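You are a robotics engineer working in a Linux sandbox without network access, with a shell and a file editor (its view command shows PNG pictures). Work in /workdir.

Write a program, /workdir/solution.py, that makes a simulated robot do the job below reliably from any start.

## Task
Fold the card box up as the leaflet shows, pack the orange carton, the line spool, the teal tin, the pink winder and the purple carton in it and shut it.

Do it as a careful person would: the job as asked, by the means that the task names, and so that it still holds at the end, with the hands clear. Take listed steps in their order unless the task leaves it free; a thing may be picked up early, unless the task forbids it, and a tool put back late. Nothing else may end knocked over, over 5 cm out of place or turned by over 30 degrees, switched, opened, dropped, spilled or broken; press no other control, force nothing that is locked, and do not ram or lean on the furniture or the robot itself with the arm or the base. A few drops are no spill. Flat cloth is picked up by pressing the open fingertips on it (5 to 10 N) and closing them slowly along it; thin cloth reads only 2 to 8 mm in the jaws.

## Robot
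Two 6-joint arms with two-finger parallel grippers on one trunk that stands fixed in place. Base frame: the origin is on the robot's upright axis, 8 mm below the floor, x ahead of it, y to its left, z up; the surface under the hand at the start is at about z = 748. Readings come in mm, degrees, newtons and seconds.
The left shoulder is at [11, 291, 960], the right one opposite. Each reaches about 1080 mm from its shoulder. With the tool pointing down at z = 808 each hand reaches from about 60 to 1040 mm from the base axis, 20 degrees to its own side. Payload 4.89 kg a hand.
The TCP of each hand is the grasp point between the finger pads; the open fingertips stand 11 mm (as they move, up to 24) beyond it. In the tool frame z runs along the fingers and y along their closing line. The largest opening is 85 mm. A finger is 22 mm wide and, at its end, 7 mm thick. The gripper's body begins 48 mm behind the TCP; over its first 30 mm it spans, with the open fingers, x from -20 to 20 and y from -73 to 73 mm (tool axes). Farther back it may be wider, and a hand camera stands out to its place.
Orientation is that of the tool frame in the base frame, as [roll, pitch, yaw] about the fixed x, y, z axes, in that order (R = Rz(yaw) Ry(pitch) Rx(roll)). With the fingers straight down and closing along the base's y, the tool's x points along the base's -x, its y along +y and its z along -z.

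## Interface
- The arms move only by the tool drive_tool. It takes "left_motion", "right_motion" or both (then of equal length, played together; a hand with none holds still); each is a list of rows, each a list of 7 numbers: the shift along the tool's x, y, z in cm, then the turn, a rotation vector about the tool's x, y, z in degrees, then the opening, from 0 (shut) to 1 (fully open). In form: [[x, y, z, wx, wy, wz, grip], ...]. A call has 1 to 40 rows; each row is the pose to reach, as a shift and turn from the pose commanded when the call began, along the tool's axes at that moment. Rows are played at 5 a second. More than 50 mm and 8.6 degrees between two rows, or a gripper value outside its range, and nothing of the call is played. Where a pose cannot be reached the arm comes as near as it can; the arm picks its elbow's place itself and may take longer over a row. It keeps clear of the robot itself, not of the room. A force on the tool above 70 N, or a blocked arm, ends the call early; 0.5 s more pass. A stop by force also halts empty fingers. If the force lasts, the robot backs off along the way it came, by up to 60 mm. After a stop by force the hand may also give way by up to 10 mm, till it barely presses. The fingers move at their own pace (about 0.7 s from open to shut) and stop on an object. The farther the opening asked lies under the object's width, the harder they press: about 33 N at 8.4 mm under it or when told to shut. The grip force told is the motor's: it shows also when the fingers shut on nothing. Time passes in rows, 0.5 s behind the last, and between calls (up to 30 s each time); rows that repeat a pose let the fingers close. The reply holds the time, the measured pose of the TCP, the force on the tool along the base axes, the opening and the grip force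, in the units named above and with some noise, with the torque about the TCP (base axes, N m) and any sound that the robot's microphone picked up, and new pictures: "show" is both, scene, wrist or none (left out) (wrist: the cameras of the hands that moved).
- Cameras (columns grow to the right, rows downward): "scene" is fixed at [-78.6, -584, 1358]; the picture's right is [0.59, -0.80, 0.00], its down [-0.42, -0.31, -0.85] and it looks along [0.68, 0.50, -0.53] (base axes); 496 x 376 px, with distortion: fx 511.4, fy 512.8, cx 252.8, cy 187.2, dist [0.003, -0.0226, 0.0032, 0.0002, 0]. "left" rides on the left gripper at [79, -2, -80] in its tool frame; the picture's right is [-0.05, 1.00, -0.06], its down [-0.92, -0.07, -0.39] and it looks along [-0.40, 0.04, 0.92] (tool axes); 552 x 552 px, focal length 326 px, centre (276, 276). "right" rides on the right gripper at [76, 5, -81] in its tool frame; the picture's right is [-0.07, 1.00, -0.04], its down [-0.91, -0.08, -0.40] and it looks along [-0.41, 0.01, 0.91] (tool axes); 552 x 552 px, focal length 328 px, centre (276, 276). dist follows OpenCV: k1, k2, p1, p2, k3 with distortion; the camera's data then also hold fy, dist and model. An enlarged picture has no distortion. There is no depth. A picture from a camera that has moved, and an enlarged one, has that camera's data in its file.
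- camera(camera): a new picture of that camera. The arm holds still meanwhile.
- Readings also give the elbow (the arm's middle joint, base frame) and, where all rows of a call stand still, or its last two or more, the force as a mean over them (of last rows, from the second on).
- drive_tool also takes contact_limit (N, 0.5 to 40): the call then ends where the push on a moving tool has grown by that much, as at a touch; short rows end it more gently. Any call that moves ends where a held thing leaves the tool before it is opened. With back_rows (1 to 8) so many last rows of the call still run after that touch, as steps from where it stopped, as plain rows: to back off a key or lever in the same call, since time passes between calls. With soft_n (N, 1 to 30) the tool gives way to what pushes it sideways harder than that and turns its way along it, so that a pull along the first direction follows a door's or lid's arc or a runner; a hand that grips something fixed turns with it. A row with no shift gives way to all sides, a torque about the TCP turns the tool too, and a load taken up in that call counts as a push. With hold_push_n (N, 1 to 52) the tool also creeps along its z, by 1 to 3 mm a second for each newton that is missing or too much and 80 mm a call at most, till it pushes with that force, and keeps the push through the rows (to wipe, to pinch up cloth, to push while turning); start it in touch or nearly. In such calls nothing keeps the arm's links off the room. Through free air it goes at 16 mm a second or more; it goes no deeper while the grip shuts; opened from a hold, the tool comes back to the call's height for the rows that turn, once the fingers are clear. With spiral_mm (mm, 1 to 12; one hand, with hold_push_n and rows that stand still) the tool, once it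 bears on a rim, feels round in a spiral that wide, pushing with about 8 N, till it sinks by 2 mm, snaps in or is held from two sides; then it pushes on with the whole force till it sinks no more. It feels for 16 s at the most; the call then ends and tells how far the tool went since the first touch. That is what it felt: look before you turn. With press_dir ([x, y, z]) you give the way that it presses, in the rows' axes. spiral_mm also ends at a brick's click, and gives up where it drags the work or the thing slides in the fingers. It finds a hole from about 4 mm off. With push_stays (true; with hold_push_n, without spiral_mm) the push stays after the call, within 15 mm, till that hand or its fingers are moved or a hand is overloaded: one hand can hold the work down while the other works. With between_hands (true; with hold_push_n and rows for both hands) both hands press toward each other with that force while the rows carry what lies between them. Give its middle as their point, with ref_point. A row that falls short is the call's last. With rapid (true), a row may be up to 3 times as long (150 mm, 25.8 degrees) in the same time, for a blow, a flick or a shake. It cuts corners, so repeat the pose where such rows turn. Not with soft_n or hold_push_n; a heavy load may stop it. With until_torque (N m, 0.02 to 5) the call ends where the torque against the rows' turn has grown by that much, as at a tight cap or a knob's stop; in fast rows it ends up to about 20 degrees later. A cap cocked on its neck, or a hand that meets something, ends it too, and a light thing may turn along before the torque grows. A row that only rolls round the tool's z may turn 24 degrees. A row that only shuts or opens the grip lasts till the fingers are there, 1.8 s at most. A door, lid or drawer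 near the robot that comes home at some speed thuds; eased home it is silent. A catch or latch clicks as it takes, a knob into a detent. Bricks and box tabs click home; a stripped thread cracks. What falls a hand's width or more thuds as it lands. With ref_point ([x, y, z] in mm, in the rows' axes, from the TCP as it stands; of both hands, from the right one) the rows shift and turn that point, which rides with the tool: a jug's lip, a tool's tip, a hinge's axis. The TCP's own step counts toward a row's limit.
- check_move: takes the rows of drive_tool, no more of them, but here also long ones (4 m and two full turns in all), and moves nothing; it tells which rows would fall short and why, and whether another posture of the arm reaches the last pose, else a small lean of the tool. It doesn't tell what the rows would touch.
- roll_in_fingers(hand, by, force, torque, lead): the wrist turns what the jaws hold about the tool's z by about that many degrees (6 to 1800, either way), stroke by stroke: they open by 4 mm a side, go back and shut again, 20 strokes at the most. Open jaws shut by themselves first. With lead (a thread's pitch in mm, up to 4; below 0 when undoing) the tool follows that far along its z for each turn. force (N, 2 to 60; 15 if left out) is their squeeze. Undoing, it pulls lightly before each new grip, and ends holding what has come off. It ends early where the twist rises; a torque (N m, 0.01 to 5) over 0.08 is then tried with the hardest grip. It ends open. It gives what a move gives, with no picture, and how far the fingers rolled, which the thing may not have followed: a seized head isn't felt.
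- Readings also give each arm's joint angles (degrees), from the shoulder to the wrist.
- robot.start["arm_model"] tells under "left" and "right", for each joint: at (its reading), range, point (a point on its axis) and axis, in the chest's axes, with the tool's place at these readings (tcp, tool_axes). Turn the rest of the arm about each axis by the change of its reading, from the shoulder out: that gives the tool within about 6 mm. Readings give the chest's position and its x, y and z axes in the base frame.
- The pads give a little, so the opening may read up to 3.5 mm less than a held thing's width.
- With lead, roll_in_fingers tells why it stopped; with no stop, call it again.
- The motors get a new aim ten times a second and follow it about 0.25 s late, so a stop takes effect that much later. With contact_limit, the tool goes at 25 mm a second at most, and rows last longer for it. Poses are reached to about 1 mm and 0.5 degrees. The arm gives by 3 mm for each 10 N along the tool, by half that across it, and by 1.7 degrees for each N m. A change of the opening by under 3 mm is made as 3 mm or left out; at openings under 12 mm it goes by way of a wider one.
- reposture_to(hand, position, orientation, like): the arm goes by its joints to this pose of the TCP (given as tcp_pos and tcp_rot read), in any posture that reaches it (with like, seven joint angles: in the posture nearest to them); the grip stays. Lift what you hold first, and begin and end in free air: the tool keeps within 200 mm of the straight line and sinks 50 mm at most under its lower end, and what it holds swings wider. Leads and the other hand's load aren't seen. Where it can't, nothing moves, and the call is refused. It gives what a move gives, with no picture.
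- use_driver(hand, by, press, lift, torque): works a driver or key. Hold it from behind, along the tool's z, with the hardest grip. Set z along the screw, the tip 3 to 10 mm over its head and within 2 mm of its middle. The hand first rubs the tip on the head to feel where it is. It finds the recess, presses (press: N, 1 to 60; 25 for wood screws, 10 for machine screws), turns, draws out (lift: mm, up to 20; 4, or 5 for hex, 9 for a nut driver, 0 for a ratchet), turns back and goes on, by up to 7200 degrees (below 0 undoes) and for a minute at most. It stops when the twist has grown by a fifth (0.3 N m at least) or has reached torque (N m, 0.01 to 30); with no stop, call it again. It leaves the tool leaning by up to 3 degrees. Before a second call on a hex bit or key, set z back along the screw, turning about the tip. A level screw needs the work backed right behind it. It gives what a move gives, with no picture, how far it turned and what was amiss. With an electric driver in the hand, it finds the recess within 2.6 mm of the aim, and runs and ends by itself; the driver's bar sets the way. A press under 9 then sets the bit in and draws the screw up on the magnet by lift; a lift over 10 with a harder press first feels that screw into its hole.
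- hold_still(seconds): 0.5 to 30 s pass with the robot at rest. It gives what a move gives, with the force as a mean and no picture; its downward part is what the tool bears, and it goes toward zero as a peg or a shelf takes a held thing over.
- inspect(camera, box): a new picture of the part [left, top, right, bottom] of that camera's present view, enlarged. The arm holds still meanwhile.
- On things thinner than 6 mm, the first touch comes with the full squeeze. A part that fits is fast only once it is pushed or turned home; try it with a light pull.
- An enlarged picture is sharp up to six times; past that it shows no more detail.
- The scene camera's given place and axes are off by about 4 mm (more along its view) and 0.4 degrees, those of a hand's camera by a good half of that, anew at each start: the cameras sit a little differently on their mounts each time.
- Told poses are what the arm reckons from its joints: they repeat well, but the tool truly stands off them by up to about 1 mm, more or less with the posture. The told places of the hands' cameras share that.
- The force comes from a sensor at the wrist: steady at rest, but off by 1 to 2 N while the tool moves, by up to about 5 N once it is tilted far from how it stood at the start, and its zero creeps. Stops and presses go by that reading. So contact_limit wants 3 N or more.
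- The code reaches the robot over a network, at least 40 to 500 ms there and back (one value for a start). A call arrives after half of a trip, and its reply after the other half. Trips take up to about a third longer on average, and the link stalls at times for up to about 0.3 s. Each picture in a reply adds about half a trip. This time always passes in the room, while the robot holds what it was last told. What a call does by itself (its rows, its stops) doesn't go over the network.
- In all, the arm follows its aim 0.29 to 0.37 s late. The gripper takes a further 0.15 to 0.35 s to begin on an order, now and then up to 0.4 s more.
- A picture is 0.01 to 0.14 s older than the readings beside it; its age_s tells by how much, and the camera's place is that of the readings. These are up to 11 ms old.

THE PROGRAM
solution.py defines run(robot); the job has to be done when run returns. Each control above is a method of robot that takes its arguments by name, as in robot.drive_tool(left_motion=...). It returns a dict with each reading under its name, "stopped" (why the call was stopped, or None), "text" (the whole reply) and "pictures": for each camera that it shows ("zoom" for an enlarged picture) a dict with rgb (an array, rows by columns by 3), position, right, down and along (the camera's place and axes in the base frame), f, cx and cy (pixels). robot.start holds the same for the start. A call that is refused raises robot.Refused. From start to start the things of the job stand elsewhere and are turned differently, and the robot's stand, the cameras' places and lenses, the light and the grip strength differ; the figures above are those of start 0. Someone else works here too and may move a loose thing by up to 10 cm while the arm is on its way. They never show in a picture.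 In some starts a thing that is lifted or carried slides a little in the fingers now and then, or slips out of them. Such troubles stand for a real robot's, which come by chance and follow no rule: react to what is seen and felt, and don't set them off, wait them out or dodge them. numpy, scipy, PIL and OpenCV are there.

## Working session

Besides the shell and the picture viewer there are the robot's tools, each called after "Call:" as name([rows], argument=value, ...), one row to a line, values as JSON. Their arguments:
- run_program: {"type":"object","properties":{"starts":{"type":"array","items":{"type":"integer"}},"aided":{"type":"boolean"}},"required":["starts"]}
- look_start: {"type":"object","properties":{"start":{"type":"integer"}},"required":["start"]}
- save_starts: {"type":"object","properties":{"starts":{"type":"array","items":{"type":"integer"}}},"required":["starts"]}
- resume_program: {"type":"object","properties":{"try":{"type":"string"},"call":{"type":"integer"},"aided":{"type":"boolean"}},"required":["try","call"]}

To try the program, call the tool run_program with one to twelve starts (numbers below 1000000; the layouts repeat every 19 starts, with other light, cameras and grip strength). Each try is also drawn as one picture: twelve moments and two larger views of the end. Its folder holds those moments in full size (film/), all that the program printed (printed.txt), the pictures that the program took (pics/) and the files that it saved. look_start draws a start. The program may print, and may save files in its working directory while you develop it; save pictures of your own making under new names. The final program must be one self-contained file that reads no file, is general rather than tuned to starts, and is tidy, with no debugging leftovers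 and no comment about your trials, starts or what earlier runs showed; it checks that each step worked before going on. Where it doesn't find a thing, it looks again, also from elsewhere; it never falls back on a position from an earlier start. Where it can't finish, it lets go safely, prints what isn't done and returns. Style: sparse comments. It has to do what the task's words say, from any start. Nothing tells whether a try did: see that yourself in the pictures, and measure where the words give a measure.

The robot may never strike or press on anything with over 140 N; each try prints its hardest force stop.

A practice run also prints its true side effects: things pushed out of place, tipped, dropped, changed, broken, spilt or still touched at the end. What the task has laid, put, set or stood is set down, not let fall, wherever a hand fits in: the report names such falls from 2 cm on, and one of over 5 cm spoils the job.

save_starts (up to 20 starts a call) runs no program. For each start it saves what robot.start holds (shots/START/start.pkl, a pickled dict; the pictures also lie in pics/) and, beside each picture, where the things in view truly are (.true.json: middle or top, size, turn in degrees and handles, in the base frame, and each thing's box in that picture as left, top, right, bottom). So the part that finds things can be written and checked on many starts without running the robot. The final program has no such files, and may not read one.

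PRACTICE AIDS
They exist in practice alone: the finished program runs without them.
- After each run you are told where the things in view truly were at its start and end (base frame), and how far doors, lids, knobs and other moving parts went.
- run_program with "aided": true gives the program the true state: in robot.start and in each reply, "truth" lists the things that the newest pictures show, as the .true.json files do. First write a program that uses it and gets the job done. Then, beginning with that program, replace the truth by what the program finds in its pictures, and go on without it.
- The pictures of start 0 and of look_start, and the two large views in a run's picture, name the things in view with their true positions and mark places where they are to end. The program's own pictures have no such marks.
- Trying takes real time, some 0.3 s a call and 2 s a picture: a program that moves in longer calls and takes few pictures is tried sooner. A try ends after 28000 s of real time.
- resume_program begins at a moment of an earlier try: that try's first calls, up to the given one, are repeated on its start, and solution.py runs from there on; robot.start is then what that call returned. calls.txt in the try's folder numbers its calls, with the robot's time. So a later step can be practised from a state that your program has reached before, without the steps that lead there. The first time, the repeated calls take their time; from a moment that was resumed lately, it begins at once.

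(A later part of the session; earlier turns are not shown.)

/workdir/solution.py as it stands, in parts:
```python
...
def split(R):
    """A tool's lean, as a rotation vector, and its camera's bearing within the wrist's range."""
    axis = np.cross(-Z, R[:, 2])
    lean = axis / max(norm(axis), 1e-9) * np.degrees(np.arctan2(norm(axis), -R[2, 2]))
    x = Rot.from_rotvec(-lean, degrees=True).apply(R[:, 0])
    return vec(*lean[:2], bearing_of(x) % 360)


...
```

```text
truly, at the start (base frame, mm): card box middle [641.0, 112.0, 741.0], turned -79.0 degrees; orange carton middle [782.0, -135.0, 750.0], turned -21.0 degrees; card box inside top [643.0, 112.0, 743.0], turned -79.0 degrees; line spool middle [507.0, -118.0, 748.0], turned 89.0 degrees; teal tin middle [810.0, 322.0, 749.0], turned 115.0 degrees; pink winder middle [705.0, 383.0, 749.0], turned -22.0 degrees; purple carton middle [577.0, -259.0, 750.0], turned 164.0 degrees; card box left front ear middle [543.0, 205.0, 741.0], turned to 0.0 degrees (shut 90.0, open 0.0); card box left side middle [621.0, 220.0, 741.0], turned to 0.0 degrees (shut 90.0, open 0.0); card box right side middle [662.0, 3.0, 741.0], turned to 0.0 degrees (shut 90.0, open 0.0); card box left back ear middle [697.0, 235.0, 741.0], turned to 0.0 degrees (shut 90.0, open 0.0); card box right front ear middle [584.0, -11.0, 741.0], turned to 0.0 degrees (shut 90.0, open 0.0); card box right back ear middle [738.0, 18.0, 741.0], turned to 0.0 degrees (shut 90.0, open 0.0); card box wall top middle [543.0, 93.0, 741.0], turned to -0.0 degrees (shut 90.0, open 0.0); card box front wall middle [565.0, 97.0, 741.0], turned to -0.0 degrees (shut 90.0, open 0.0); card box inner wall middle [521.0, 89.0, 741.0], turned to 0.0 degrees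 (shut 90.0, open 0.0)
truly, at the end (base frame, mm): card box middle [659.0, 37.0, 741.0], turned -10.0 degrees; card box wall top middle [650.0, -19.0, 780.0], turned to 86.7 degrees (shut 90.0, open 0.0); card box front wall middle [649.0, -22.0, 761.0], turned to 89.2 degrees (shut 90.0, open 0.0); card box inner wall middle [650.0, -15.0, 761.0], turned to 92.2 degrees (shut 90.0, open 0.0); card box lid flap middle [651.0, -10.0, 763.0], turned to 85.2 degrees (shut 90.0, open 0.0); card box lid middle [661.0, 44.0, 779.0], turned to 94.1 degrees (shut 90.0, open 0.0); card box right side middle [749.0, 21.0, 761.0], turned to 91.7 degrees (shut 90.0, open 0.0); card box left side middle [569.0, 53.0, 761.0], turned to 89.9 degrees (shut 90.0, open 0.0); card box back wall middle [670.0, 96.0, 761.0], turned to 86.7 degrees (shut 90.0, open 0.0)
truly, parts that move: card box left front ear turns from 90 (shut) to 0 (open) degrees: 0 at the start, -71.1 to 166.4 on the way, 89.5 at the end; card box left side turns from 90 (shut) to 0 (open) degrees: 0 at the start, 0 to 158.1 on the way, 89.9 at the end; card box right side turns from 90 (shut) to 0 (open) degrees: 0 at the start, 0 to 157.4 on the way, 91.7 at the end; card box left back ear turns from 90 (shut) to 0 (open) degrees: 0 at the start, -71 to 167 on the way, 89.2 at the end; card box right front ear turns from 90 (shut) to 0 (open) degrees: 0 at the start, -68.9 to 171.5 on the way, 89.5 at the end; card box right back ear turns from 90 (shut) to 0 (open) degrees: 0 at the start, -68.9 to 169.3 on the way, 89.3 at the end; card box wall top turns from 90 (shut) to 0 (open) degrees: -0 at the start, -0 to 97.1 on the way, 86.7 at the end; card box front wall turns from 90 (shut) to 0 (open) degrees: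 -0 at the start, -0 to 91.7 on the way, 89.2 at the end
The box is folded, packed and shut.

start 1948: the program ran to its end; ended at 1006 s after 332 calls; force stops 0; side effects: none; picture: runs/088_start1948/film.png
truly, at the start (base frame, mm): card box middle [675.0, 30.0, 743.0], turned -151.0 degrees; orange carton middle [786.0, 167.0, 752.0], turned 104.0 degrees; card box inside top [676.0, 28.0, 745.0], turned -151.0 degrees; line spool middle [755.0, -281.0, 751.0], turned -111.0 degrees; teal tin middle [626.0, -282.0, 752.0], turned -177.0 degrees; pink winder middle [880.0, -315.0, 751.0], turned -137.0 degrees; purple carton middle [558.0, 209.0, 751.0], turned 170.0 degrees; card box inner wall middle [615.0, 137.0, 743.0], turned to 0.0 degrees (shut 90.0, open 0.0); card box wall top middle [626.0, 118.0, 743.0], turned to -0.0 degrees (shut 90.0, open 0.0); card box right front ear middle [540.0, 45.0, 743.0], turned to 0.0 degrees (shut 90.0, open 0.0); card box front wall middle [637.0, 98.0, 743.0], turned to -0.0 degrees (shut 90.0, open 0.0); card box right side middle [579.0, -24.0, 743.0], turned to 0.0 degrees (shut 90.0, open 0.0); card box left front ear middle [733.0, 153.0, 743.0], turned to 0.0 degrees (shut 90.0, open 0.0); card box right lid wing middle [662.0, -153.0, 743.0], turned to 0.0 degrees (shut 90.0, open 0.0); card box lid flap middle [783.0, -162.0, 743.0], turned to 0.0 degrees (shut 90.0, open 0.0); card box left side middle [772.0, 84.0, 743.0], turned to 0.0 degrees (shut 90.0, open 0.0)
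truly, at the end (base frame, mm): card box wall top middle [647.0, -190.0, 782.0], turned to 87.8 degrees (shut 90.0, open 0.0); card box front wall middle [647.0, -194.0, 763.0], turned to 89.2 degrees (shut 90.0, open 0.0); card box inner wall middle [648.0, -187.0, 763.0], turned to 91.2 degrees (shut 90.0, open 0.0); card box lid flap middle [649.0, -182.0, 765.0], turned to 85.1 degrees (shut 90.0, open 0.0); card box lid middle [659.0, -128.0, 780.0], turned to 94.2 degrees (shut 90.0, open 0.0); card box right side middle [747.0, -151.0, 763.0], turned to 92.0 degrees (shut 90.0, open 0.0); card box left side middle [567.0, -119.0, 763.0], turned to 89.9 degrees (shut 90.0, open 0.0); card box back wall middle [668.0, -76.0, 763.0], turned to 86.8 degrees (shut 90.0, open 0.0); card box leaflet middle [977.0, 44.0, 875.0], turned -86.0 degrees
truly, parts that move: card box inner wall turns from 90 (shut) to 0 (open) degrees: 0 at the start, 0 to 104.8 on the way, 91.2 at the end; card box wall top turns from 90 (shut) to 0 (open) degrees: -0 at the start, -0 to 96.9 on the way, 87.8 at the end; card box right front ear turns from 90 (shut) to 0 (open) degrees: 0 at the start, -68.2 to 168.1 on the way, 89.5 at the end; card box front wall turns from 90 (shut) to 0 (open) degrees: -0 at the start, -0 to 91.8 on the way, 89.2 at the end; card box right side turns from 90 (shut) to 0 (open) degrees: 0 at the start, 0 to 157.2 on the way, 92 at the end; card box left front ear turns from 90 (shut) to 0 (open) degrees: 0 at the start, -69.3 to 169.3 on the way, 89.5 at the end; card box right lid wing turns from 90 (shut) to 0 (open) degrees: 0 at the start, 0 to 164.8 on the way, 94.3 at the end; card box lid flap turns from 90 (shut) to 0 (open) degrees: 0 at the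 start, 0 to 127.7 on the way, 85.1 at the end
The box is folded, packed and shut.

start 1949: the program ran to its end; ended at 921 s after 315 calls; force stops 0; side effects: none; picture: runs/088_start1949/film.png
truly, at the start (base frame, mm): card box middle [584.0, -9.0, 738.0], turned 88.0 degrees; orange carton middle [690.0, 179.0, 746.0], turned 104.0 degrees; card box inside top [582.0, -9.0, 739.0], turned 88.0 degrees; line spool middle [523.0, -291.0, 746.0], turned 137.0 degrees; teal tin middle [416.0, 201.0, 747.0], turned 23.0 degrees; pink winder middle [650.0, -247.0, 745.0], turned 22.0 degrees; purple carton middle [463.0, -358.0, 746.0], turned 159.0 degrees; card box left side middle [580.0, -120.0, 738.0], turned to 0.0 degrees (shut 90.0, open 0.0); card box left back ear middle [503.0, -117.0, 738.0], turned to 0.0 degrees (shut 90.0, open 0.0); card box left front ear middle [659.0, -122.0, 738.0], turned to 0.0 degrees (shut 90.0, open 0.0); card box right side middle [588.0, 101.0, 738.0], turned to 0.0 degrees (shut 90.0, open 0.0); card box left lid wing middle [427.0, -105.0, 738.0], turned to 0.0 degrees (shut 90.0, open 0.0); card box right back ear middle [510.0, 104.0, 738.0], turned to 0.0 degrees (shut 90.0, open 0.0); card box right front ear middle [667.0, 98.0, 738.0], turned to 0.0 degrees (shut 90.0, open 0.0); card box right lid wing middle [434.0, 97.0, 738.0], turned to 0.0 degrees (shut 90.0, open 0.0); card box back wall middle [506.0, -7.0, 738.0], turned to -0.0 degrees (shut 90.0, open 0.0)
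truly, at the end (base frame, mm): card box middle [557.0, -87.0, 738.0], turned -10.0 degrees; card box inside top [558.0, -85.0, 739.0], turned -10.0 degrees; card box wall top middle [547.0, -142.0, 776.0], turned to 88.9 degrees (shut 90.0, open 0.0); card box front wall middle [547.0, -145.0, 757.0], turned to 89.2 degrees (shut 90.0, open 0.0); card box inner wall middle [548.0, -138.0, 757.0], turned to 90.0 degrees (shut 90.0, open 0.0); card box lid flap middle [549.0, -134.0, 760.0], turned to 85.3 degrees (shut 90.0, open 0.0); card box lid middle [559.0, -80.0, 775.0], turned to 93.9 degrees (shut 90.0, open 0.0); card box right side middle [647.0, -103.0, 757.0], turned to 91.9 degrees (shut 90.0, open 0.0); card box left lid wing middle [473.0, -67.0, 761.0], turned to 92.9 degrees (shut 90.0, open 0.0); card box left side middle [467.0, -70.0, 757.0], turned to 90.4 degrees (shut 90.0, open 0.0); card box back wall middle [568.0, -27.0, 757.0], turned to 86.7 degrees (shut 90.0, open 0.0); card box leaflet middle [894.0, 58.0, 869.0], turned -87.0 degrees; primer tin middle [944.0, -335.0, 764.0], turned -35.0 degrees
truly, parts that move: card box left side turns from 90 (shut) to 0 (open) degrees: 0 at the start, 0 to 158.2 on the way, 90.4 at the end; card box left back ear turns from 90 (shut) to 0 (open) degrees: 0 at the start, -71.4 to 167.8 on the way, 89.3 at the end; card box left front ear turns from 90 (shut) to 0 (open) degrees: 0 at the start, -71.5 to 169.8 on the way, 89.5 at the end; card box right side turns from 90 (shut) to 0 (open) degrees: 0 at the start, 0 to 157.9 on the way, 91.9 at the end; card box left lid wing turns from 90 (shut) to 0 (open) degrees: 0 at the start, 0 to 162.7 on the way, 92.9 at the end; card box right back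 ear turns from 90 (shut) to 0 (open) degrees: 0 at the start, -70.4 to 168.1 on the way, 89.4 at the end; card box right front ear turns from 90 (shut) to 0 (open) degrees: 0 at the start, -70.4 to 169.8 on the way, 89.5 at the end; card box right lid wing turns from 90 (shut) to 0 (open) degrees: 0 at the start, 0 to 162.1 on the way, 92.7 at the end
The box is folded, packed and shut.

start 1950: the program ran to its end; ended at 901 s after 318 calls; force stops 0; side effects: none; picture: runs/088_start1950/film.png
truly, at the start (base frame, mm): card box middle [646.0, -14.0, 737.0], turned -104.0 degrees; orange carton middle [595.0, -209.0, 745.0], turned 6.0 degrees; card box inside top [648.0, -14.0, 738.0], turned -104.0 degrees; line spool middle [775.0, -285.0, 745.0], turned 166.0 degrees; teal tin middle [714.0, -270.0, 745.0], turned -18.0 degrees; pink winder middle [609.0, 208.0, 745.0], turned 96.0 degrees; purple carton middle [737.0, 234.0, 745.0], turned -102.0 degrees; card box left front ear middle [596.0, 112.0, 737.0], turned to 0.0 degrees (shut 90.0, open 0.0); card box right back ear middle [695.0, -140.0, 737.0], turned to 0.0 degrees (shut 90.0, open 0.0); card box right lid wing middle [771.0, -149.0, 737.0], turned to 0.0 degrees (shut 90.0, open 0.0); card box right side middle [620.0, -121.0, 737.0], turned to 0.0 degrees (shut 90.0, open 0.0); card box left side middle [673.0, 94.0, 737.0], turned to 0.0 degrees (shut 90.0, open 0.0); card box inner wall middle [527.0, 16.0, 737.0], turned to 0.0 degrees (shut 90.0, open 0.0); card box wall top middle [549.0, 10.0, 737.0], turned to -0.0 degrees (shut 90.0, open 0.0); primer tin middle [1014.0, -383.0, 763.0], turned -110.0 degrees; card box front wall middle [570.0, 5.0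, 737.0], turned to -0.0 degrees (shut 90.0, open 0.0)
truly, at the end (base frame, mm): card box middle [667.0, -105.0, 737.0], turned -10.0 degrees; card box wall top middle [657.0, -160.0, 775.0], turned to 87.4 degrees (shut 90.0, open 0.0); card box front wall middle [656.0, -164.0, 756.0], turned to 89.2 degrees (shut 90.0, open 0.0); card box inner wall middle [658.0, -157.0, 756.0], turned to 91.5 degrees (shut 90.0, open 0.0); card box lid flap middle [658.0, -152.0, 759.0], turned to 85.4 degrees (shut 90.0, open 0.0); card box lid middle [668.0, -98.0, 774.0], turned to 93.8 degrees (shut 90.0, open 0.0); card box right lid wing middle [753.0, -116.0, 760.0], turned to 92.3 degrees (shut 90.0, open 0.0); card box right side middle [756.0, -121.0, 756.0], turned to 91.9 degrees (shut 90.0, open 0.0); card box left lid wing middle [583.0, -85.0, 760.0], turned to 92.2 degrees (shut 90.0, open 0.0); card box left side middle [577.0, -89.0, 756.0], turned to 89.8 degrees (shut 90.0, open 0.0); card box back wall middle [677.0, -46.0, 756.0], turned to 86.7 degrees (shut 90.0, open 0.0); primer tin middle [1014.0, -383.0, 763.0], turned -110.0 degrees; card box leaflet middle [995.0, -5.0, 868.0], turned -90.0 degrees
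truly, parts that move: card box left front ear turns from 90 (shut) to 0 (open) degrees: 0 at the start, -70.3 to 167.9 on the way, 89.5 at the end; card box right back ear turns from 90 (shut) to 0 (open) degrees: 0 at the start, -71 to 166.2 on the way, 89.4 at the end; card box right lid wing turns from 90 (shut) to 0 (open) degrees: 0 at the start, 0 to 162.5 on the way, 92.3 at the end; card box right side turns from 90 (shut) to 0 (open) degrees: 0 at the start, 0 to 158.1 on the way, 91.9 at the end; card box left side turns from 90 (shut) to 0 (open) degrees: 0 at the start, 0 to 157.8 on the way, 89.8 at the end; card box inner wall turns from 90 (shut) to 0 (open) degrees: 0 at the start, 0 to 104 on the way, 91.5 at the end; card box wall top turns from 90 (shut) to 0 (open) degrees: -0 at the start, -0 to 97.4 on the way, 87.4 at the end; card box front wall turns from 90 (shut) to 0 (open) degrees: -0 at the start, -0 to 91.2 on the way, 89.2 at the end
The box is folded, packed and shut.

start 1951: the program ran to its end; ended at 940 s after 333 calls; force stops 0; side effects: none; picture: runs/088_start1951/film.png
truly, at the start (base frame, mm): card box middle [579.0, -211.0, 734.0], turned -109.0 degrees; orange carton middle [668.0, 68.0, 743.0], turned 167.0 degrees; card box inside top [581.0, -211.0, 736.0], turned -109.0 degrees; line spool middle [521.0, 35.0, 741.0], turned 101.0 degrees; teal tin middle [424.0, -299.0, 743.0], turned 4.0 degrees; pink winder middle [410.0, -467.0, 742.0], turned 72.0 degrees; purple carton middle [585.0, -441.0, 742.0], turned 153.0 degrees; card box right back ear middle [618.0, -340.0, 734.0], turned to 0.0 degrees (shut 90.0, open 0.0); card box right lid wing middle [693.0, -355.0, 734.0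], turned to 0.0 degrees (shut 90.0, open 0.0); card box right side middle [544.0, -315.0, 734.0], turned to 0.0 degrees (shut 90.0, open 0.0); card box left front ear middle [540.0, -81.0, 734.0], turned to -0.0 degrees (shut 90.0, open 0.0); card box right front ear middle [469.0, -290.0, 734.0], turned to -0.0 degrees (shut 90.0, open 0.0); card box left side middle [615.0, -106.0, 734.0], turned to 0.0 degrees (shut 90.0, open 0.0); card box lid middle [723.0, -259.0, 734.0], turned to 0.0 degrees (shut 90.0, open 0.0); card box back wall middle [654.0, -236.0, 734.0], turned to -0.0 degrees (shut 90.0, open 0.0); card box lid flap middle [788.0, -281.0, 734.0], turned to 0.0 degrees (shut 90.0, open 0.0)
truly, at the end (base frame, mm): card box inside top [602.0, -274.0, 736.0], turned -10.0 degrees; card box wall top middle [592.0, -331.0, 772.0], turned to 89.8 degrees (shut 90.0, open 0.0); card box front wall middle [591.0, -334.0, 753.0], turned to 89.2 degrees (shut 90.0, open 0.0); card box inner wall middle [593.0, -327.0, 754.0], turned to 89.1 degrees (shut 90.0, open 0.0); card box lid flap middle [593.0, -322.0, 756.0], turned to 85.4 degrees (shut 90.0, open 0.0); card box lid middle [603.0, -268.0, 772.0], turned to 93.8 degrees (shut 90.0, open 0.0); card box right side middle [691.0, -292.0, 753.0], turned to 91.9 degrees (shut 90.0, open 0.0); card box left lid wing middle [518.0, -255.0, 758.0], turned to 92.6 degrees (shut 90.0, open 0.0); card box left side middle [512.0, -259.0, 753.0], turned to 90.4 degrees (shut 90.0, open 0.0); card box back wall middle [613.0, -216.0, 753.0], turned to 86.7 degrees (shut 90.0, open 0.0); primer tin middle [933.0, -547.0, 760.0], turned -36.0 degrees; card box leaflet middle [944.0, -148.0, 865.0], turned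 -95.0 degrees
truly, parts that move: card box right back ear turns from 90 (shut) to 0 (open) degrees: 0 at the start, -71.6 to 168.5 on the way, 89.4 at the end; card box right lid wing turns from 90 (shut) to 0 (open) degrees: 0 at the start, 0 to 163.6 on the way, 93 at the end; card box right side turns from 90 (shut) to 0 (open) degrees: 0 at the start, 0 to 158.2 on the way, 91.9 at the end; card box left front ear turns from 90 (shut) to 0 (open) degrees: -0 at the start, -69.8 to 169.4 on the way, 89.5 at the end; card box right front ear turns from 90 (shut) to 0 (open) degrees: -0 at the start, -71.6 to 170.9 on the way, 89.5 at the end; card box left side turns from 90 (shut) to 0 (open) degrees: 0 at the start, 0 to 157.7 on the way, 90.4 at the end; card box lid turns from 90 (shut) to 0 (open) degrees: 0 at the start, 0 to 93.8 on the way, 93.8 at the end; card box back wall turns from 90 (shut) to 0 (open) degrees: -0 at the start, -0.1 to 91.5 on the way, 86.7 at the end
The box is folded, packed and shut.

start 1952: the program ran to its end; ended at 892 s after 336 calls; force stops 0; side effects: none; picture: runs/088_start1952/film.png
truly, at the start (base frame, mm): card box middle [521.0, -92.0, 745.0], turned -125.0 degrees; orange carton middle [771.0, -11.0, 753.0], turned -83.0 degrees; card box inside top [522.0, -93.0, 747.0], turned -125.0 degrees; line spool middle [620.0, 101.0, 753.0], turned 28.0 degrees; teal tin middle [598.0, -460.0, 753.0], turned -15.0 degrees; pink winder middle [417.0, -277.0, 753.0], turned -101.0 degrees; purple carton middle [761.0, -344.0, 754.0], turned 10.0 degrees; card box left front ear middle [519.0, 44.0, 745.0], turned to 0.0 degrees (shut 90.0, open 0.0); card box left side middle [584.0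, -1.0, 745.0], turned to 0.0 degrees (shut 90.0, open 0.0); card box left back ear middle [648.0, -46.0, 745.0], turned to 0.0 degrees (shut 90.0, open 0.0); card box front wall middle [457.0, -47.0, 745.0], turned to -0.0 degrees (shut 90.0, open 0.0); card box right lid wing middle [589.0, -263.0, 745.0], turned to 0.0 degrees (shut 90.0, open 0.0); card box wall top middle [438.0, -34.0, 745.0], turned to -0.0 degrees (shut 90.0, open 0.0); card box inner wall middle [420.0, -22.0, 745.0], turned to -0.0 degrees (shut 90.0, open 0.0); card box right back ear middle [521.0, -227.0, 745.0], turned to 0.0 degrees (shut 90.0, open 0.0); card box back wall middle [585.0, -137.0, 745.0], turned to -0.0 degrees (shut 90.0, open 0.0)
truly, at the end (base frame, mm): card box middle [588.0, -198.0, 745.0], turned -10.0 degrees; card box wall top middle [578.0, -253.0, 784.0], turned to 88.4 degrees (shut 90.0, open 0.0); card box front wall middle [578.0, -256.0, 765.0], turned to 89.2 degrees (shut 90.0, open 0.0); card box inner wall middle [579.0, -249.0, 765.0], turned to 90.5 degrees (shut 90.0, open 0.0); card box lid flap middle [580.0, -245.0, 767.0], turned to 85.1 degrees (shut 90.0, open 0.0); card box lid middle [590.0, -191.0, 782.0], turned to 94.2 degrees (shut 90.0, open 0.0); card box right lid wing middle [674.0, -208.0, 769.0], turned to 92.3 degrees (shut 90.0, open 0.0); card box right side middle [678.0, -214.0, 765.0], turned to 92.0 degrees (shut 90.0, open 0.0); card box left side middle [498.0, -181.0, 765.0], turned to 89.9 degrees (shut 90.0, open 0.0); card box back wall middle [599.0, -138.0, 765.0], turned to 86.8 degrees (shut 90.0, open 0.0); primer tin middle [942.0, -524.0, 768.0], turned -56.0 degrees
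truly, parts that move: card box left front ear turns from 90 (shut) to 0 (open) degrees: 0 at the start, -69.6 to 171 on the way, 89.5 at the end; card box left side turns from 90 (shut) to 0 (open) degrees: 0 at the start, 0 to 157.6 on the way, 89.9 at the end; card box left back ear turns from 90 (shut) to 0 (open) degrees: 0 at the start, -69.5 to 169.4 on the way, 89.2 at the end; card box front wall turns from 90 (shut) to 0 (open) degrees: -0 at the start, -0 to 91.7 on the way, 89.2 at the end; card box right lid wing turns from 90 (shut) to 0 (open) degrees: 0 at the start, 0 to 163 on the way, 92.3 at the end; card box wall top turns from 90 (shut) to 0 (open) degrees: -0 at the start, -0 to 95.4 on the way, 88.4 at the end; card box inner wall turns from 90 (shut) to 0 (open) degrees: -0 at the start, -0 to 105.5 on the way, 90.5 at the end; card box right back ear turns from 90 (shut) to 0 (open) degrees: 0 at the start, -70.7 to 168.4 on the way, 89.4 at the end
Setback: the lid does not stay shut.
The box is folded, packed and shut.

start 1953: the program ran to its end; ended at 1031 s after 356 calls; force stops 0; side effects: none; picture: runs/088_start1953/film.png
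truly, at the start (base frame, mm): card box middle [575.0, -139.0, 744.0], turned -135.0 degrees; orange carton middle [600.0, 117.0, 752.0], turned 9.0 degrees; card box inside top [576.0, -141.0, 745.0], turned -135.0 degrees; line spool middle [705.0, 77.0, 752.0], turned -73.0 degrees; teal tin middle [548.0, -323.0, 753.0], turned 87.0 degrees; pink winder middle [667.0, -469.0, 752.0], turned -88.0 degrees; purple carton middle [671.0, -398.0, 752.0], turned 59.0 degrees; card box left front ear middle [597.0, -5.0, 744.0], turned to 0.0 degrees (shut 90.0, open 0.0); card box right back ear middle [551.0, -272.0, 744.0], turned to 0.0 degrees (shut 90.0, open 0.0); card box right lid wing middle [611.0, -320.0, 744.0], turned to 0.0 degrees (shut 90.0, open 0.0); card box left side middle [653.0, -62.0, 744.0], turned to 0.0 degrees (shut 90.0, open 0.0); card box right side middle [496.0, -217.0, 744.0], turned to 0.0 degrees (shut 90.0, open 0.0); card box inner wall middle [488.0, -52.0, 744.0], turned to 0.0 degrees (shut 90.0, open 0.0); card box wall top middle [504.0, -68.0, 744.0], turned to -0.0 degrees (shut 90.0, open 0.0); card box front wall middle [519.0, -84.0, 744.0], turned to -0.0 degrees (shut 90.0, open 0.0); card box right front ear middle [440.0, -161.0, 744.0], turned to 0.0 degrees (shut 90.0, open 0.0)
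truly, at the end (base frame, mm): card box middle [617.0, -246.0, 744.0], turned -10.0 degrees; card box wall top middle [607.0, -301.0, 782.0], turned to 89.7 degrees (shut 90.0, open 0.0); card box front wall middle [606.0, -305.0, 763.0], turned to 89.2 degrees (shut 90.0, open 0.0); card box inner wall middle [607.0, -298.0, 763.0], turned to 89.2 degrees (shut 90.0, open 0.0); card box lid flap middle [608.0, -293.0, 767.0], turned to 85.7 degrees (shut 90.0, open 0.0); card box lid middle [618.0, -239.0, 782.0], turned to 93.5 degrees (shut 90.0, open 0.0); card box right lid wing middle [703.0, -257.0, 768.0], turned to 92.2 degrees (shut 90.0, open 0.0); card box right side middle [706.0, -262.0, 763.0], turned to 92.0 degrees (shut 90.0, open 0.0); card box left side middle [527.0, -230.0, 763.0], turned to 90.0 degrees (shut 90.0, open 0.0); card box back wall middle [627.0, -187.0, 763.0], turned to 86.7 degrees (shut 90.0, open 0.0); primer tin middle [986.0, -530.0, 769.0], turned -44.0 degrees
truly, parts that move: card box left front ear turns from 90 (shut) to 0 (open) degrees: 0 at the start, -69.9 to 170.8 on the way, 89.5 at the end; card box right back ear turns from 90 (shut) to 0 (open) degrees: 0 at the start, -70.9 to 166.7 on the way, 89.4 at the end; card box right lid wing turns from 90 (shut) to 0 (open) degrees: 0 at the start, 0 to 161.7 on the way, 92.2 at the end; card box left side turns from 90 (shut) to 0 (open) degrees: 0 at the start, 0 to 157.7 on the way, 90 at the end; card box right side turns from 90 (shut) to 0 (open) degrees: 0 at the start, 0 to 158 on the way, 92 at the end; card box inner wall turns from 90 (shut) to 0 (open) degrees: 0 at the start, 0 to 103.9 on the way, 89.2 at the end; card box wall top turns from 90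 (shut) to 0 (open) degrees: -0 at the start, -0 to 97.4 on the way, 89.7 at the end; card box front wall turns from 90 (shut) to 0 (open) degrees: -0 at the start, -0.1 to 91.4 on the way, 89.2 at the end
Setback: the orange carton is not held by its middle.
Setback: the orange carton is not held by its middle.
Setback: the orange carton is not held by its middle.
The box is folded, packed and shut.

start 1954: the program ran to its end; ended at 885 s after 326 calls; force stops 0; side effects: none; picture: runs/088_start1954/film.png
truly, at the start (base frame, mm): card box middle [488.0, 165.0, 744.0], turned -65.0 degrees; orange carton middle [523.0, -35.0, 752.0], turned 150.0 degrees; card box inside top [490.0, 166.0, 745.0], turned -65.0 degrees; line spool middle [606.0, -132.0, 752.0], turned 161.0 degrees; teal tin middle [734.0, 26.0, 753.0], turned -103.0 degrees; pink winder middle [427.0, 352.0, 752.0], turned 133.0 degrees; purple carton middle [464.0, 446.0, 752.0], turned -77.0 degrees; card box left lid wing middle [584.0, 322.0, 744.0], turned to 0.0 degrees (shut 90.0, open 0.0); card box right side middle [536.0, 65.0, 744.0], turned to 0.0 degrees (shut 90.0, open 0.0); card box right front ear middle [464.0, 31.0, 744.0], turned to 0.0 degrees (shut 90.0, open 0.0); card box right back ear middle [605.0, 98.0, 744.0], turned to 0.0 degrees (shut 90.0, open 0.0); card box left back ear middle [511.0, 298.0, 744.0], turned to 0.0 degrees (shut 90.0, open 0.0); card box right lid wing middle [670.0, 140.0, 744.0], turned to 0.0 degrees (shut 90.0, open 0.0); card box front wall middle [417.0, 131.0, 744.0], turned to -0.0 degrees (shut 90.0, open 0.0); card box lid flap middle [687.0, 259.0, 744.0], turned to 0.0 degrees (shut 90.0, open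 0.0); card box wall top middle [397.0, 122.0, 744.0], turned to -0.0 degrees (shut 90.0, open 0.0)
truly, at the end (base frame, mm): card box inside top [561.0, 98.0, 745.0], turned -10.0 degrees; card box wall top middle [551.0, 41.0, 782.0], turned to 87.3 degrees (shut 90.0, open 0.0); card box front wall middle [550.0, 37.0, 763.0], turned to 89.2 degrees (shut 90.0, open 0.0); card box inner wall middle [552.0, 44.0, 764.0], turned to 91.6 degrees (shut 90.0, open 0.0); card box lid flap middle [553.0, 49.0, 765.0], turned to 84.8 degrees (shut 90.0, open 0.0); card box lid middle [562.0, 103.0, 781.0], turned to 94.5 degrees (shut 90.0, open 0.0); card box right side middle [650.0, 80.0, 763.0], turned to 92.0 degrees (shut 90.0, open 0.0); card box left side middle [471.0, 112.0, 763.0], turned to 89.7 degrees (shut 90.0, open 0.0); card box back wall middle [572.0, 155.0, 763.0], turned to 86.8 degrees (shut 90.0, open 0.0); card box leaflet middle [910.0, 270.0, 875.0], turned -87.0 degrees
truly, parts that move: card box left lid wing turns from 90 (shut) to 0 (open) degrees: 0 at the start, 0 to 162 on the way, 92 at the end; card box right side turns from 90 (shut) to 0 (open) degrees: 0 at the start, 0 to 157.8 on the way, 92 at the end; card box right front ear turns from 90 (shut) to 0 (open) degrees: 0 at the start, -70.1 to 169.9 on the way, 89.5 at the end; card box right back ear turns from 90 (shut) to 0 (open) degrees: 0 at the start, -70 to 168.2 on the way, 89.4 at the end; card box left back ear turns from 90 (shut) to 0 (open) degrees: 0 at the start, -72.1 to 167.2 on the way, 89.2 at the end; card box right lid wing turns from 90 (shut) to 0 (open) degrees: 0 at the start, 0 to 165.9 on the way, 94.2 at the end; card box front wall turns from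 90 (shut) to 0 (open) degrees: -0 at the start, -0.1 to 91.9 on the way, 89.2 at the end; card box lid flap turns from 90 (shut) to 0 (open) degrees: 0 at the start, 0 to 127.5 on the way, 84.8 at the end
The box is folded, packed and shut.

start 1955: the program ran to its end; ended at 943 s after 321 calls; force stops 0; side effects: none; picture: runs/088_start1955/film.png
truly, at the start (base frame, mm): card box middle [567.0, 210.0, 749.0], turned -114.0 degrees; orange carton middle [447.0, 422.0, 758.0], turned -70.0 degrees; card box inside top [568.0, 209.0, 751.0], turned -114.0 degrees; line spool middle [652.0, -66.0, 756.0], turned 136.0 degrees; teal tin middle [731.0, -46.0, 757.0], turned -56.0 degrees; pink winder middle [698.0, 383.0, 758.0], turned 177.0 degrees; purple carton middle [579.0, -12.0, 758.0], turned -146.0 degrees; card box left front ear middle [539.0, 343.0, 749.0], turned to 0.0 degrees (shut 90.0, open 0.0); card box left side middle [611.0, 311.0, 749.0], turned to 0.0 degrees (shut 90.0, open 0.0); card box left back ear middle [682.0, 279.0, 749.0], turned to 0.0 degrees (shut 90.0, open 0.0); card box front wall middle [495.0, 241.0, 749.0], turned to -0.0 degrees (shut 90.0, open 0.0); card box wall top middle [475.0, 250.0, 749.0], turned to -0.0 degrees (shut 90.0, open 0.0); card box inner wall middle [455.0, 259.0, 749.0], turned to 0.0 degrees (shut 90.0, open 0.0); card box left lid wing middle [748.0, 240.0, 749.0], turned to 0.0 degrees (shut 90.0, open 0.0); card box right back ear middle [593.0, 78.0, 749.0], turned to 0.0 degrees (shut 90.0, open 0.0); card box back wall middle [638.0, 178.0, 749.0], turned to -0.0 degrees (shut 90.0, open 0.0)
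truly, at the end (base frame, mm): card box wall top middle [600.0, 50.0, 788.0], turned to 86.5 degrees (shut 90.0, open 0.0); card box front wall middle [600.0, 47.0, 768.0], turned to 89.2 degrees (shut 90.0, open 0.0); card box inner wall middle [601.0, 54.0, 769.0], turned to 92.4 degrees (shut 90.0, open 0.0); card box lid flap middle [602.0, 59.0, 771.0], turned to 85.2 degrees (shut 90.0, open 0.0); card box lid middle [611.0, 113.0, 787.0], turned to 94.0 degrees (shut 90.0, open 0.0); card box right side middle [700.0, 90.0, 768.0], turned to 92.0 degrees (shut 90.0, open 0.0); card box left side middle [520.0, 122.0, 768.0], turned to 89.9 degrees (shut 90.0, open 0.0); card box back wall middle [621.0, 165.0, 768.0], turned to 86.7 degrees (shut 90.0, open 0.0); card box leaflet middle [916.0, 277.0, 880.0], turned -79.0 degrees
truly, parts that move: card box left front ear turns from 90 (shut) to 0 (open) degrees: 0 at the start, -72.1 to 169.3 on the way, 89.5 at the end; card box left side turns from 90 (shut) to 0 (open) degrees: 0 at the start, 0 to 158.4 on the way, 89.9 at the end; card box left back ear turns from 90 (shut) to 0 (open) degrees: 0 at the start, -72.1 to 168.7 on the way, 89.2 at the end; card box front wall turns from 90 (shut) to 0 (open) degrees: -0 at the start, -0 to 91.8 on the way, 89.2 at the end; card box wall top turns from 90 (shut) to 0 (open) degrees: -0 at the start, -0 to 97.1 on the way, 86.5 at the end; card box inner wall turns from 90 (shut) to 0 (open) degrees: 0 at the start, 0 to 106.9 on the way, 92.4 at the end; card box left lid wing turns from 90 (shut) to 0 (open) degrees: 0 at the start, 0 to 161.7 on the way, 92.1 at the end; card box right back ear turns from 90 (shut) to 0 (open) degrees: 0 at the start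, -69.1 to 169.8 on the way, 89.4 at the end
The box is folded, packed and shut.
```

```bash
cd /workdir && cat last2.py && python3 last2.py 088 && ls -la v/a.png
```

```text
import sys,glob,cv2,numpy as np
ims=[]
for d in sorted(sum([glob.glob(f'runs/{r}_start*') for r in sys.argv[1:]],[])):
    p=sorted(glob.glob(d+'/pics/*.png'))[-2:]
    a=np.hstack([cv2.resize(cv2.imread(f)[70:430,96:456],(300,300),interpolation=cv2.INTER_AREA) for f in p])
    cv2.putText(a,d[5:],(4,16),0,0.55,(0,255,255),1); ims.append(a)
while len(ims)%3: ims.append(0*ims[0])
cv2.imwrite('v/a.png',np.vstack([np.hstack(ims[i:i+3]) for i in range(0,len(ims),3)]))
-rw-r--r-- 1 agent agent 2953458 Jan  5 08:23 v/a.png
```

View /workdir/v/a.png

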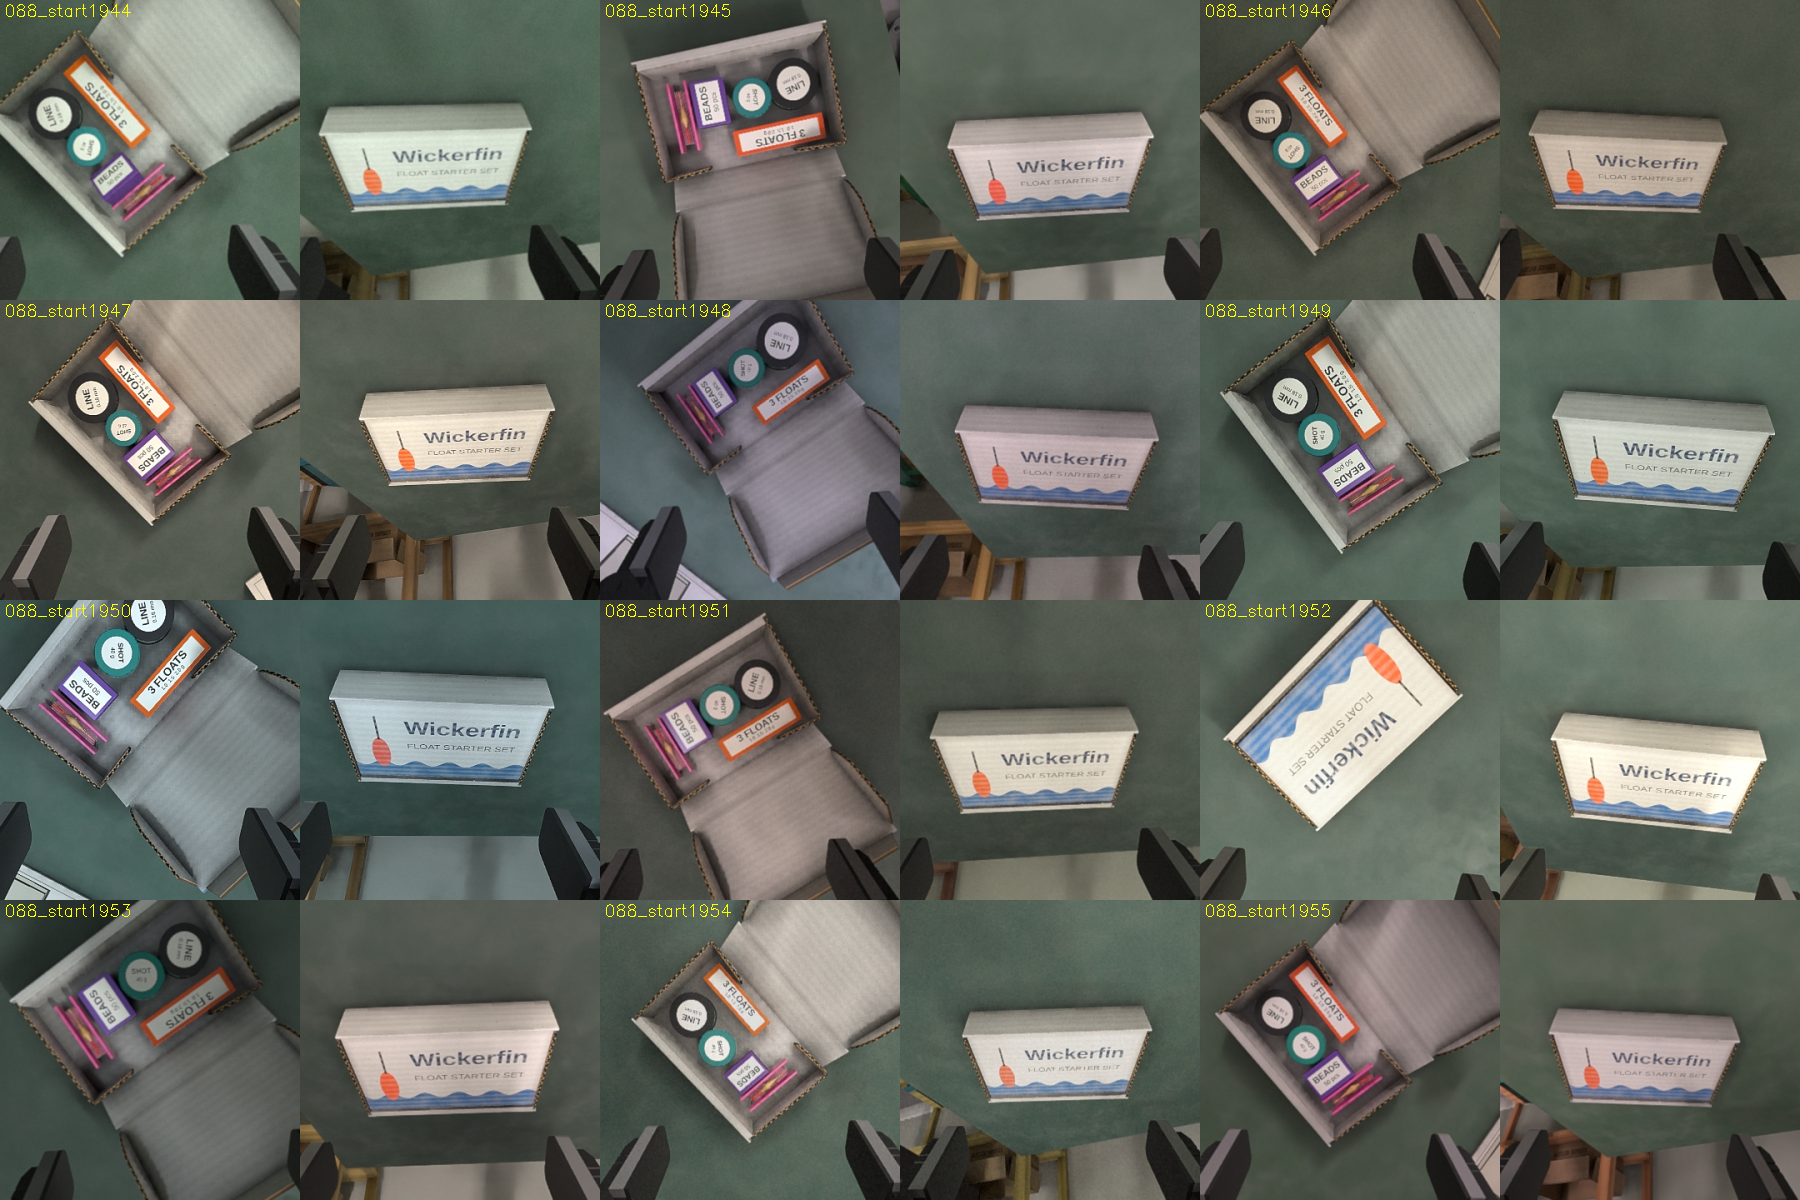

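```bash
cd /workdir && python3 - <<'E'
import glob,cv2,numpy as np
p=sorted(glob.glob('runs/088_start1952/pics/*.png'))[-6:]
ims=[]
for f in p:
    a=cv2.resize(cv2.imread(f),(460,460),interpolation=cv2.INTER_AREA); cv2.putText(a,f.split('/')[-1],(4,16),0,0.55,(0,255,255),1); ims.append(a)
cv2.imwrite('v/b.png',np.vstack([np.hstack(ims[:3]),np.hstack(ims[3:])]))
E
md5sum solution.py
```

```text
6c4950ae564967abe5ca341cb9994055  solution.py
```

View /workdir/v/b.png

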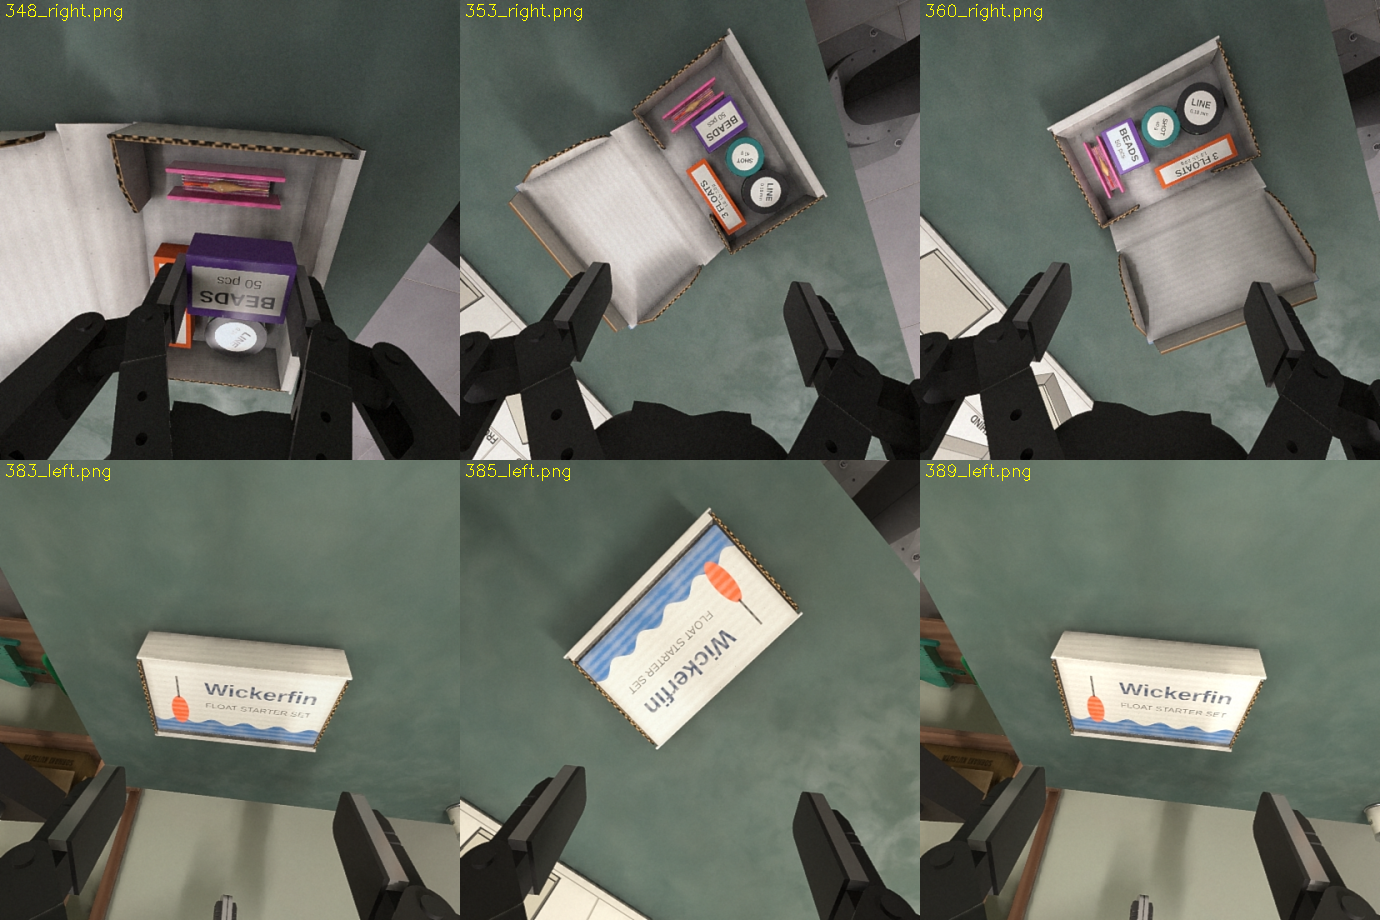

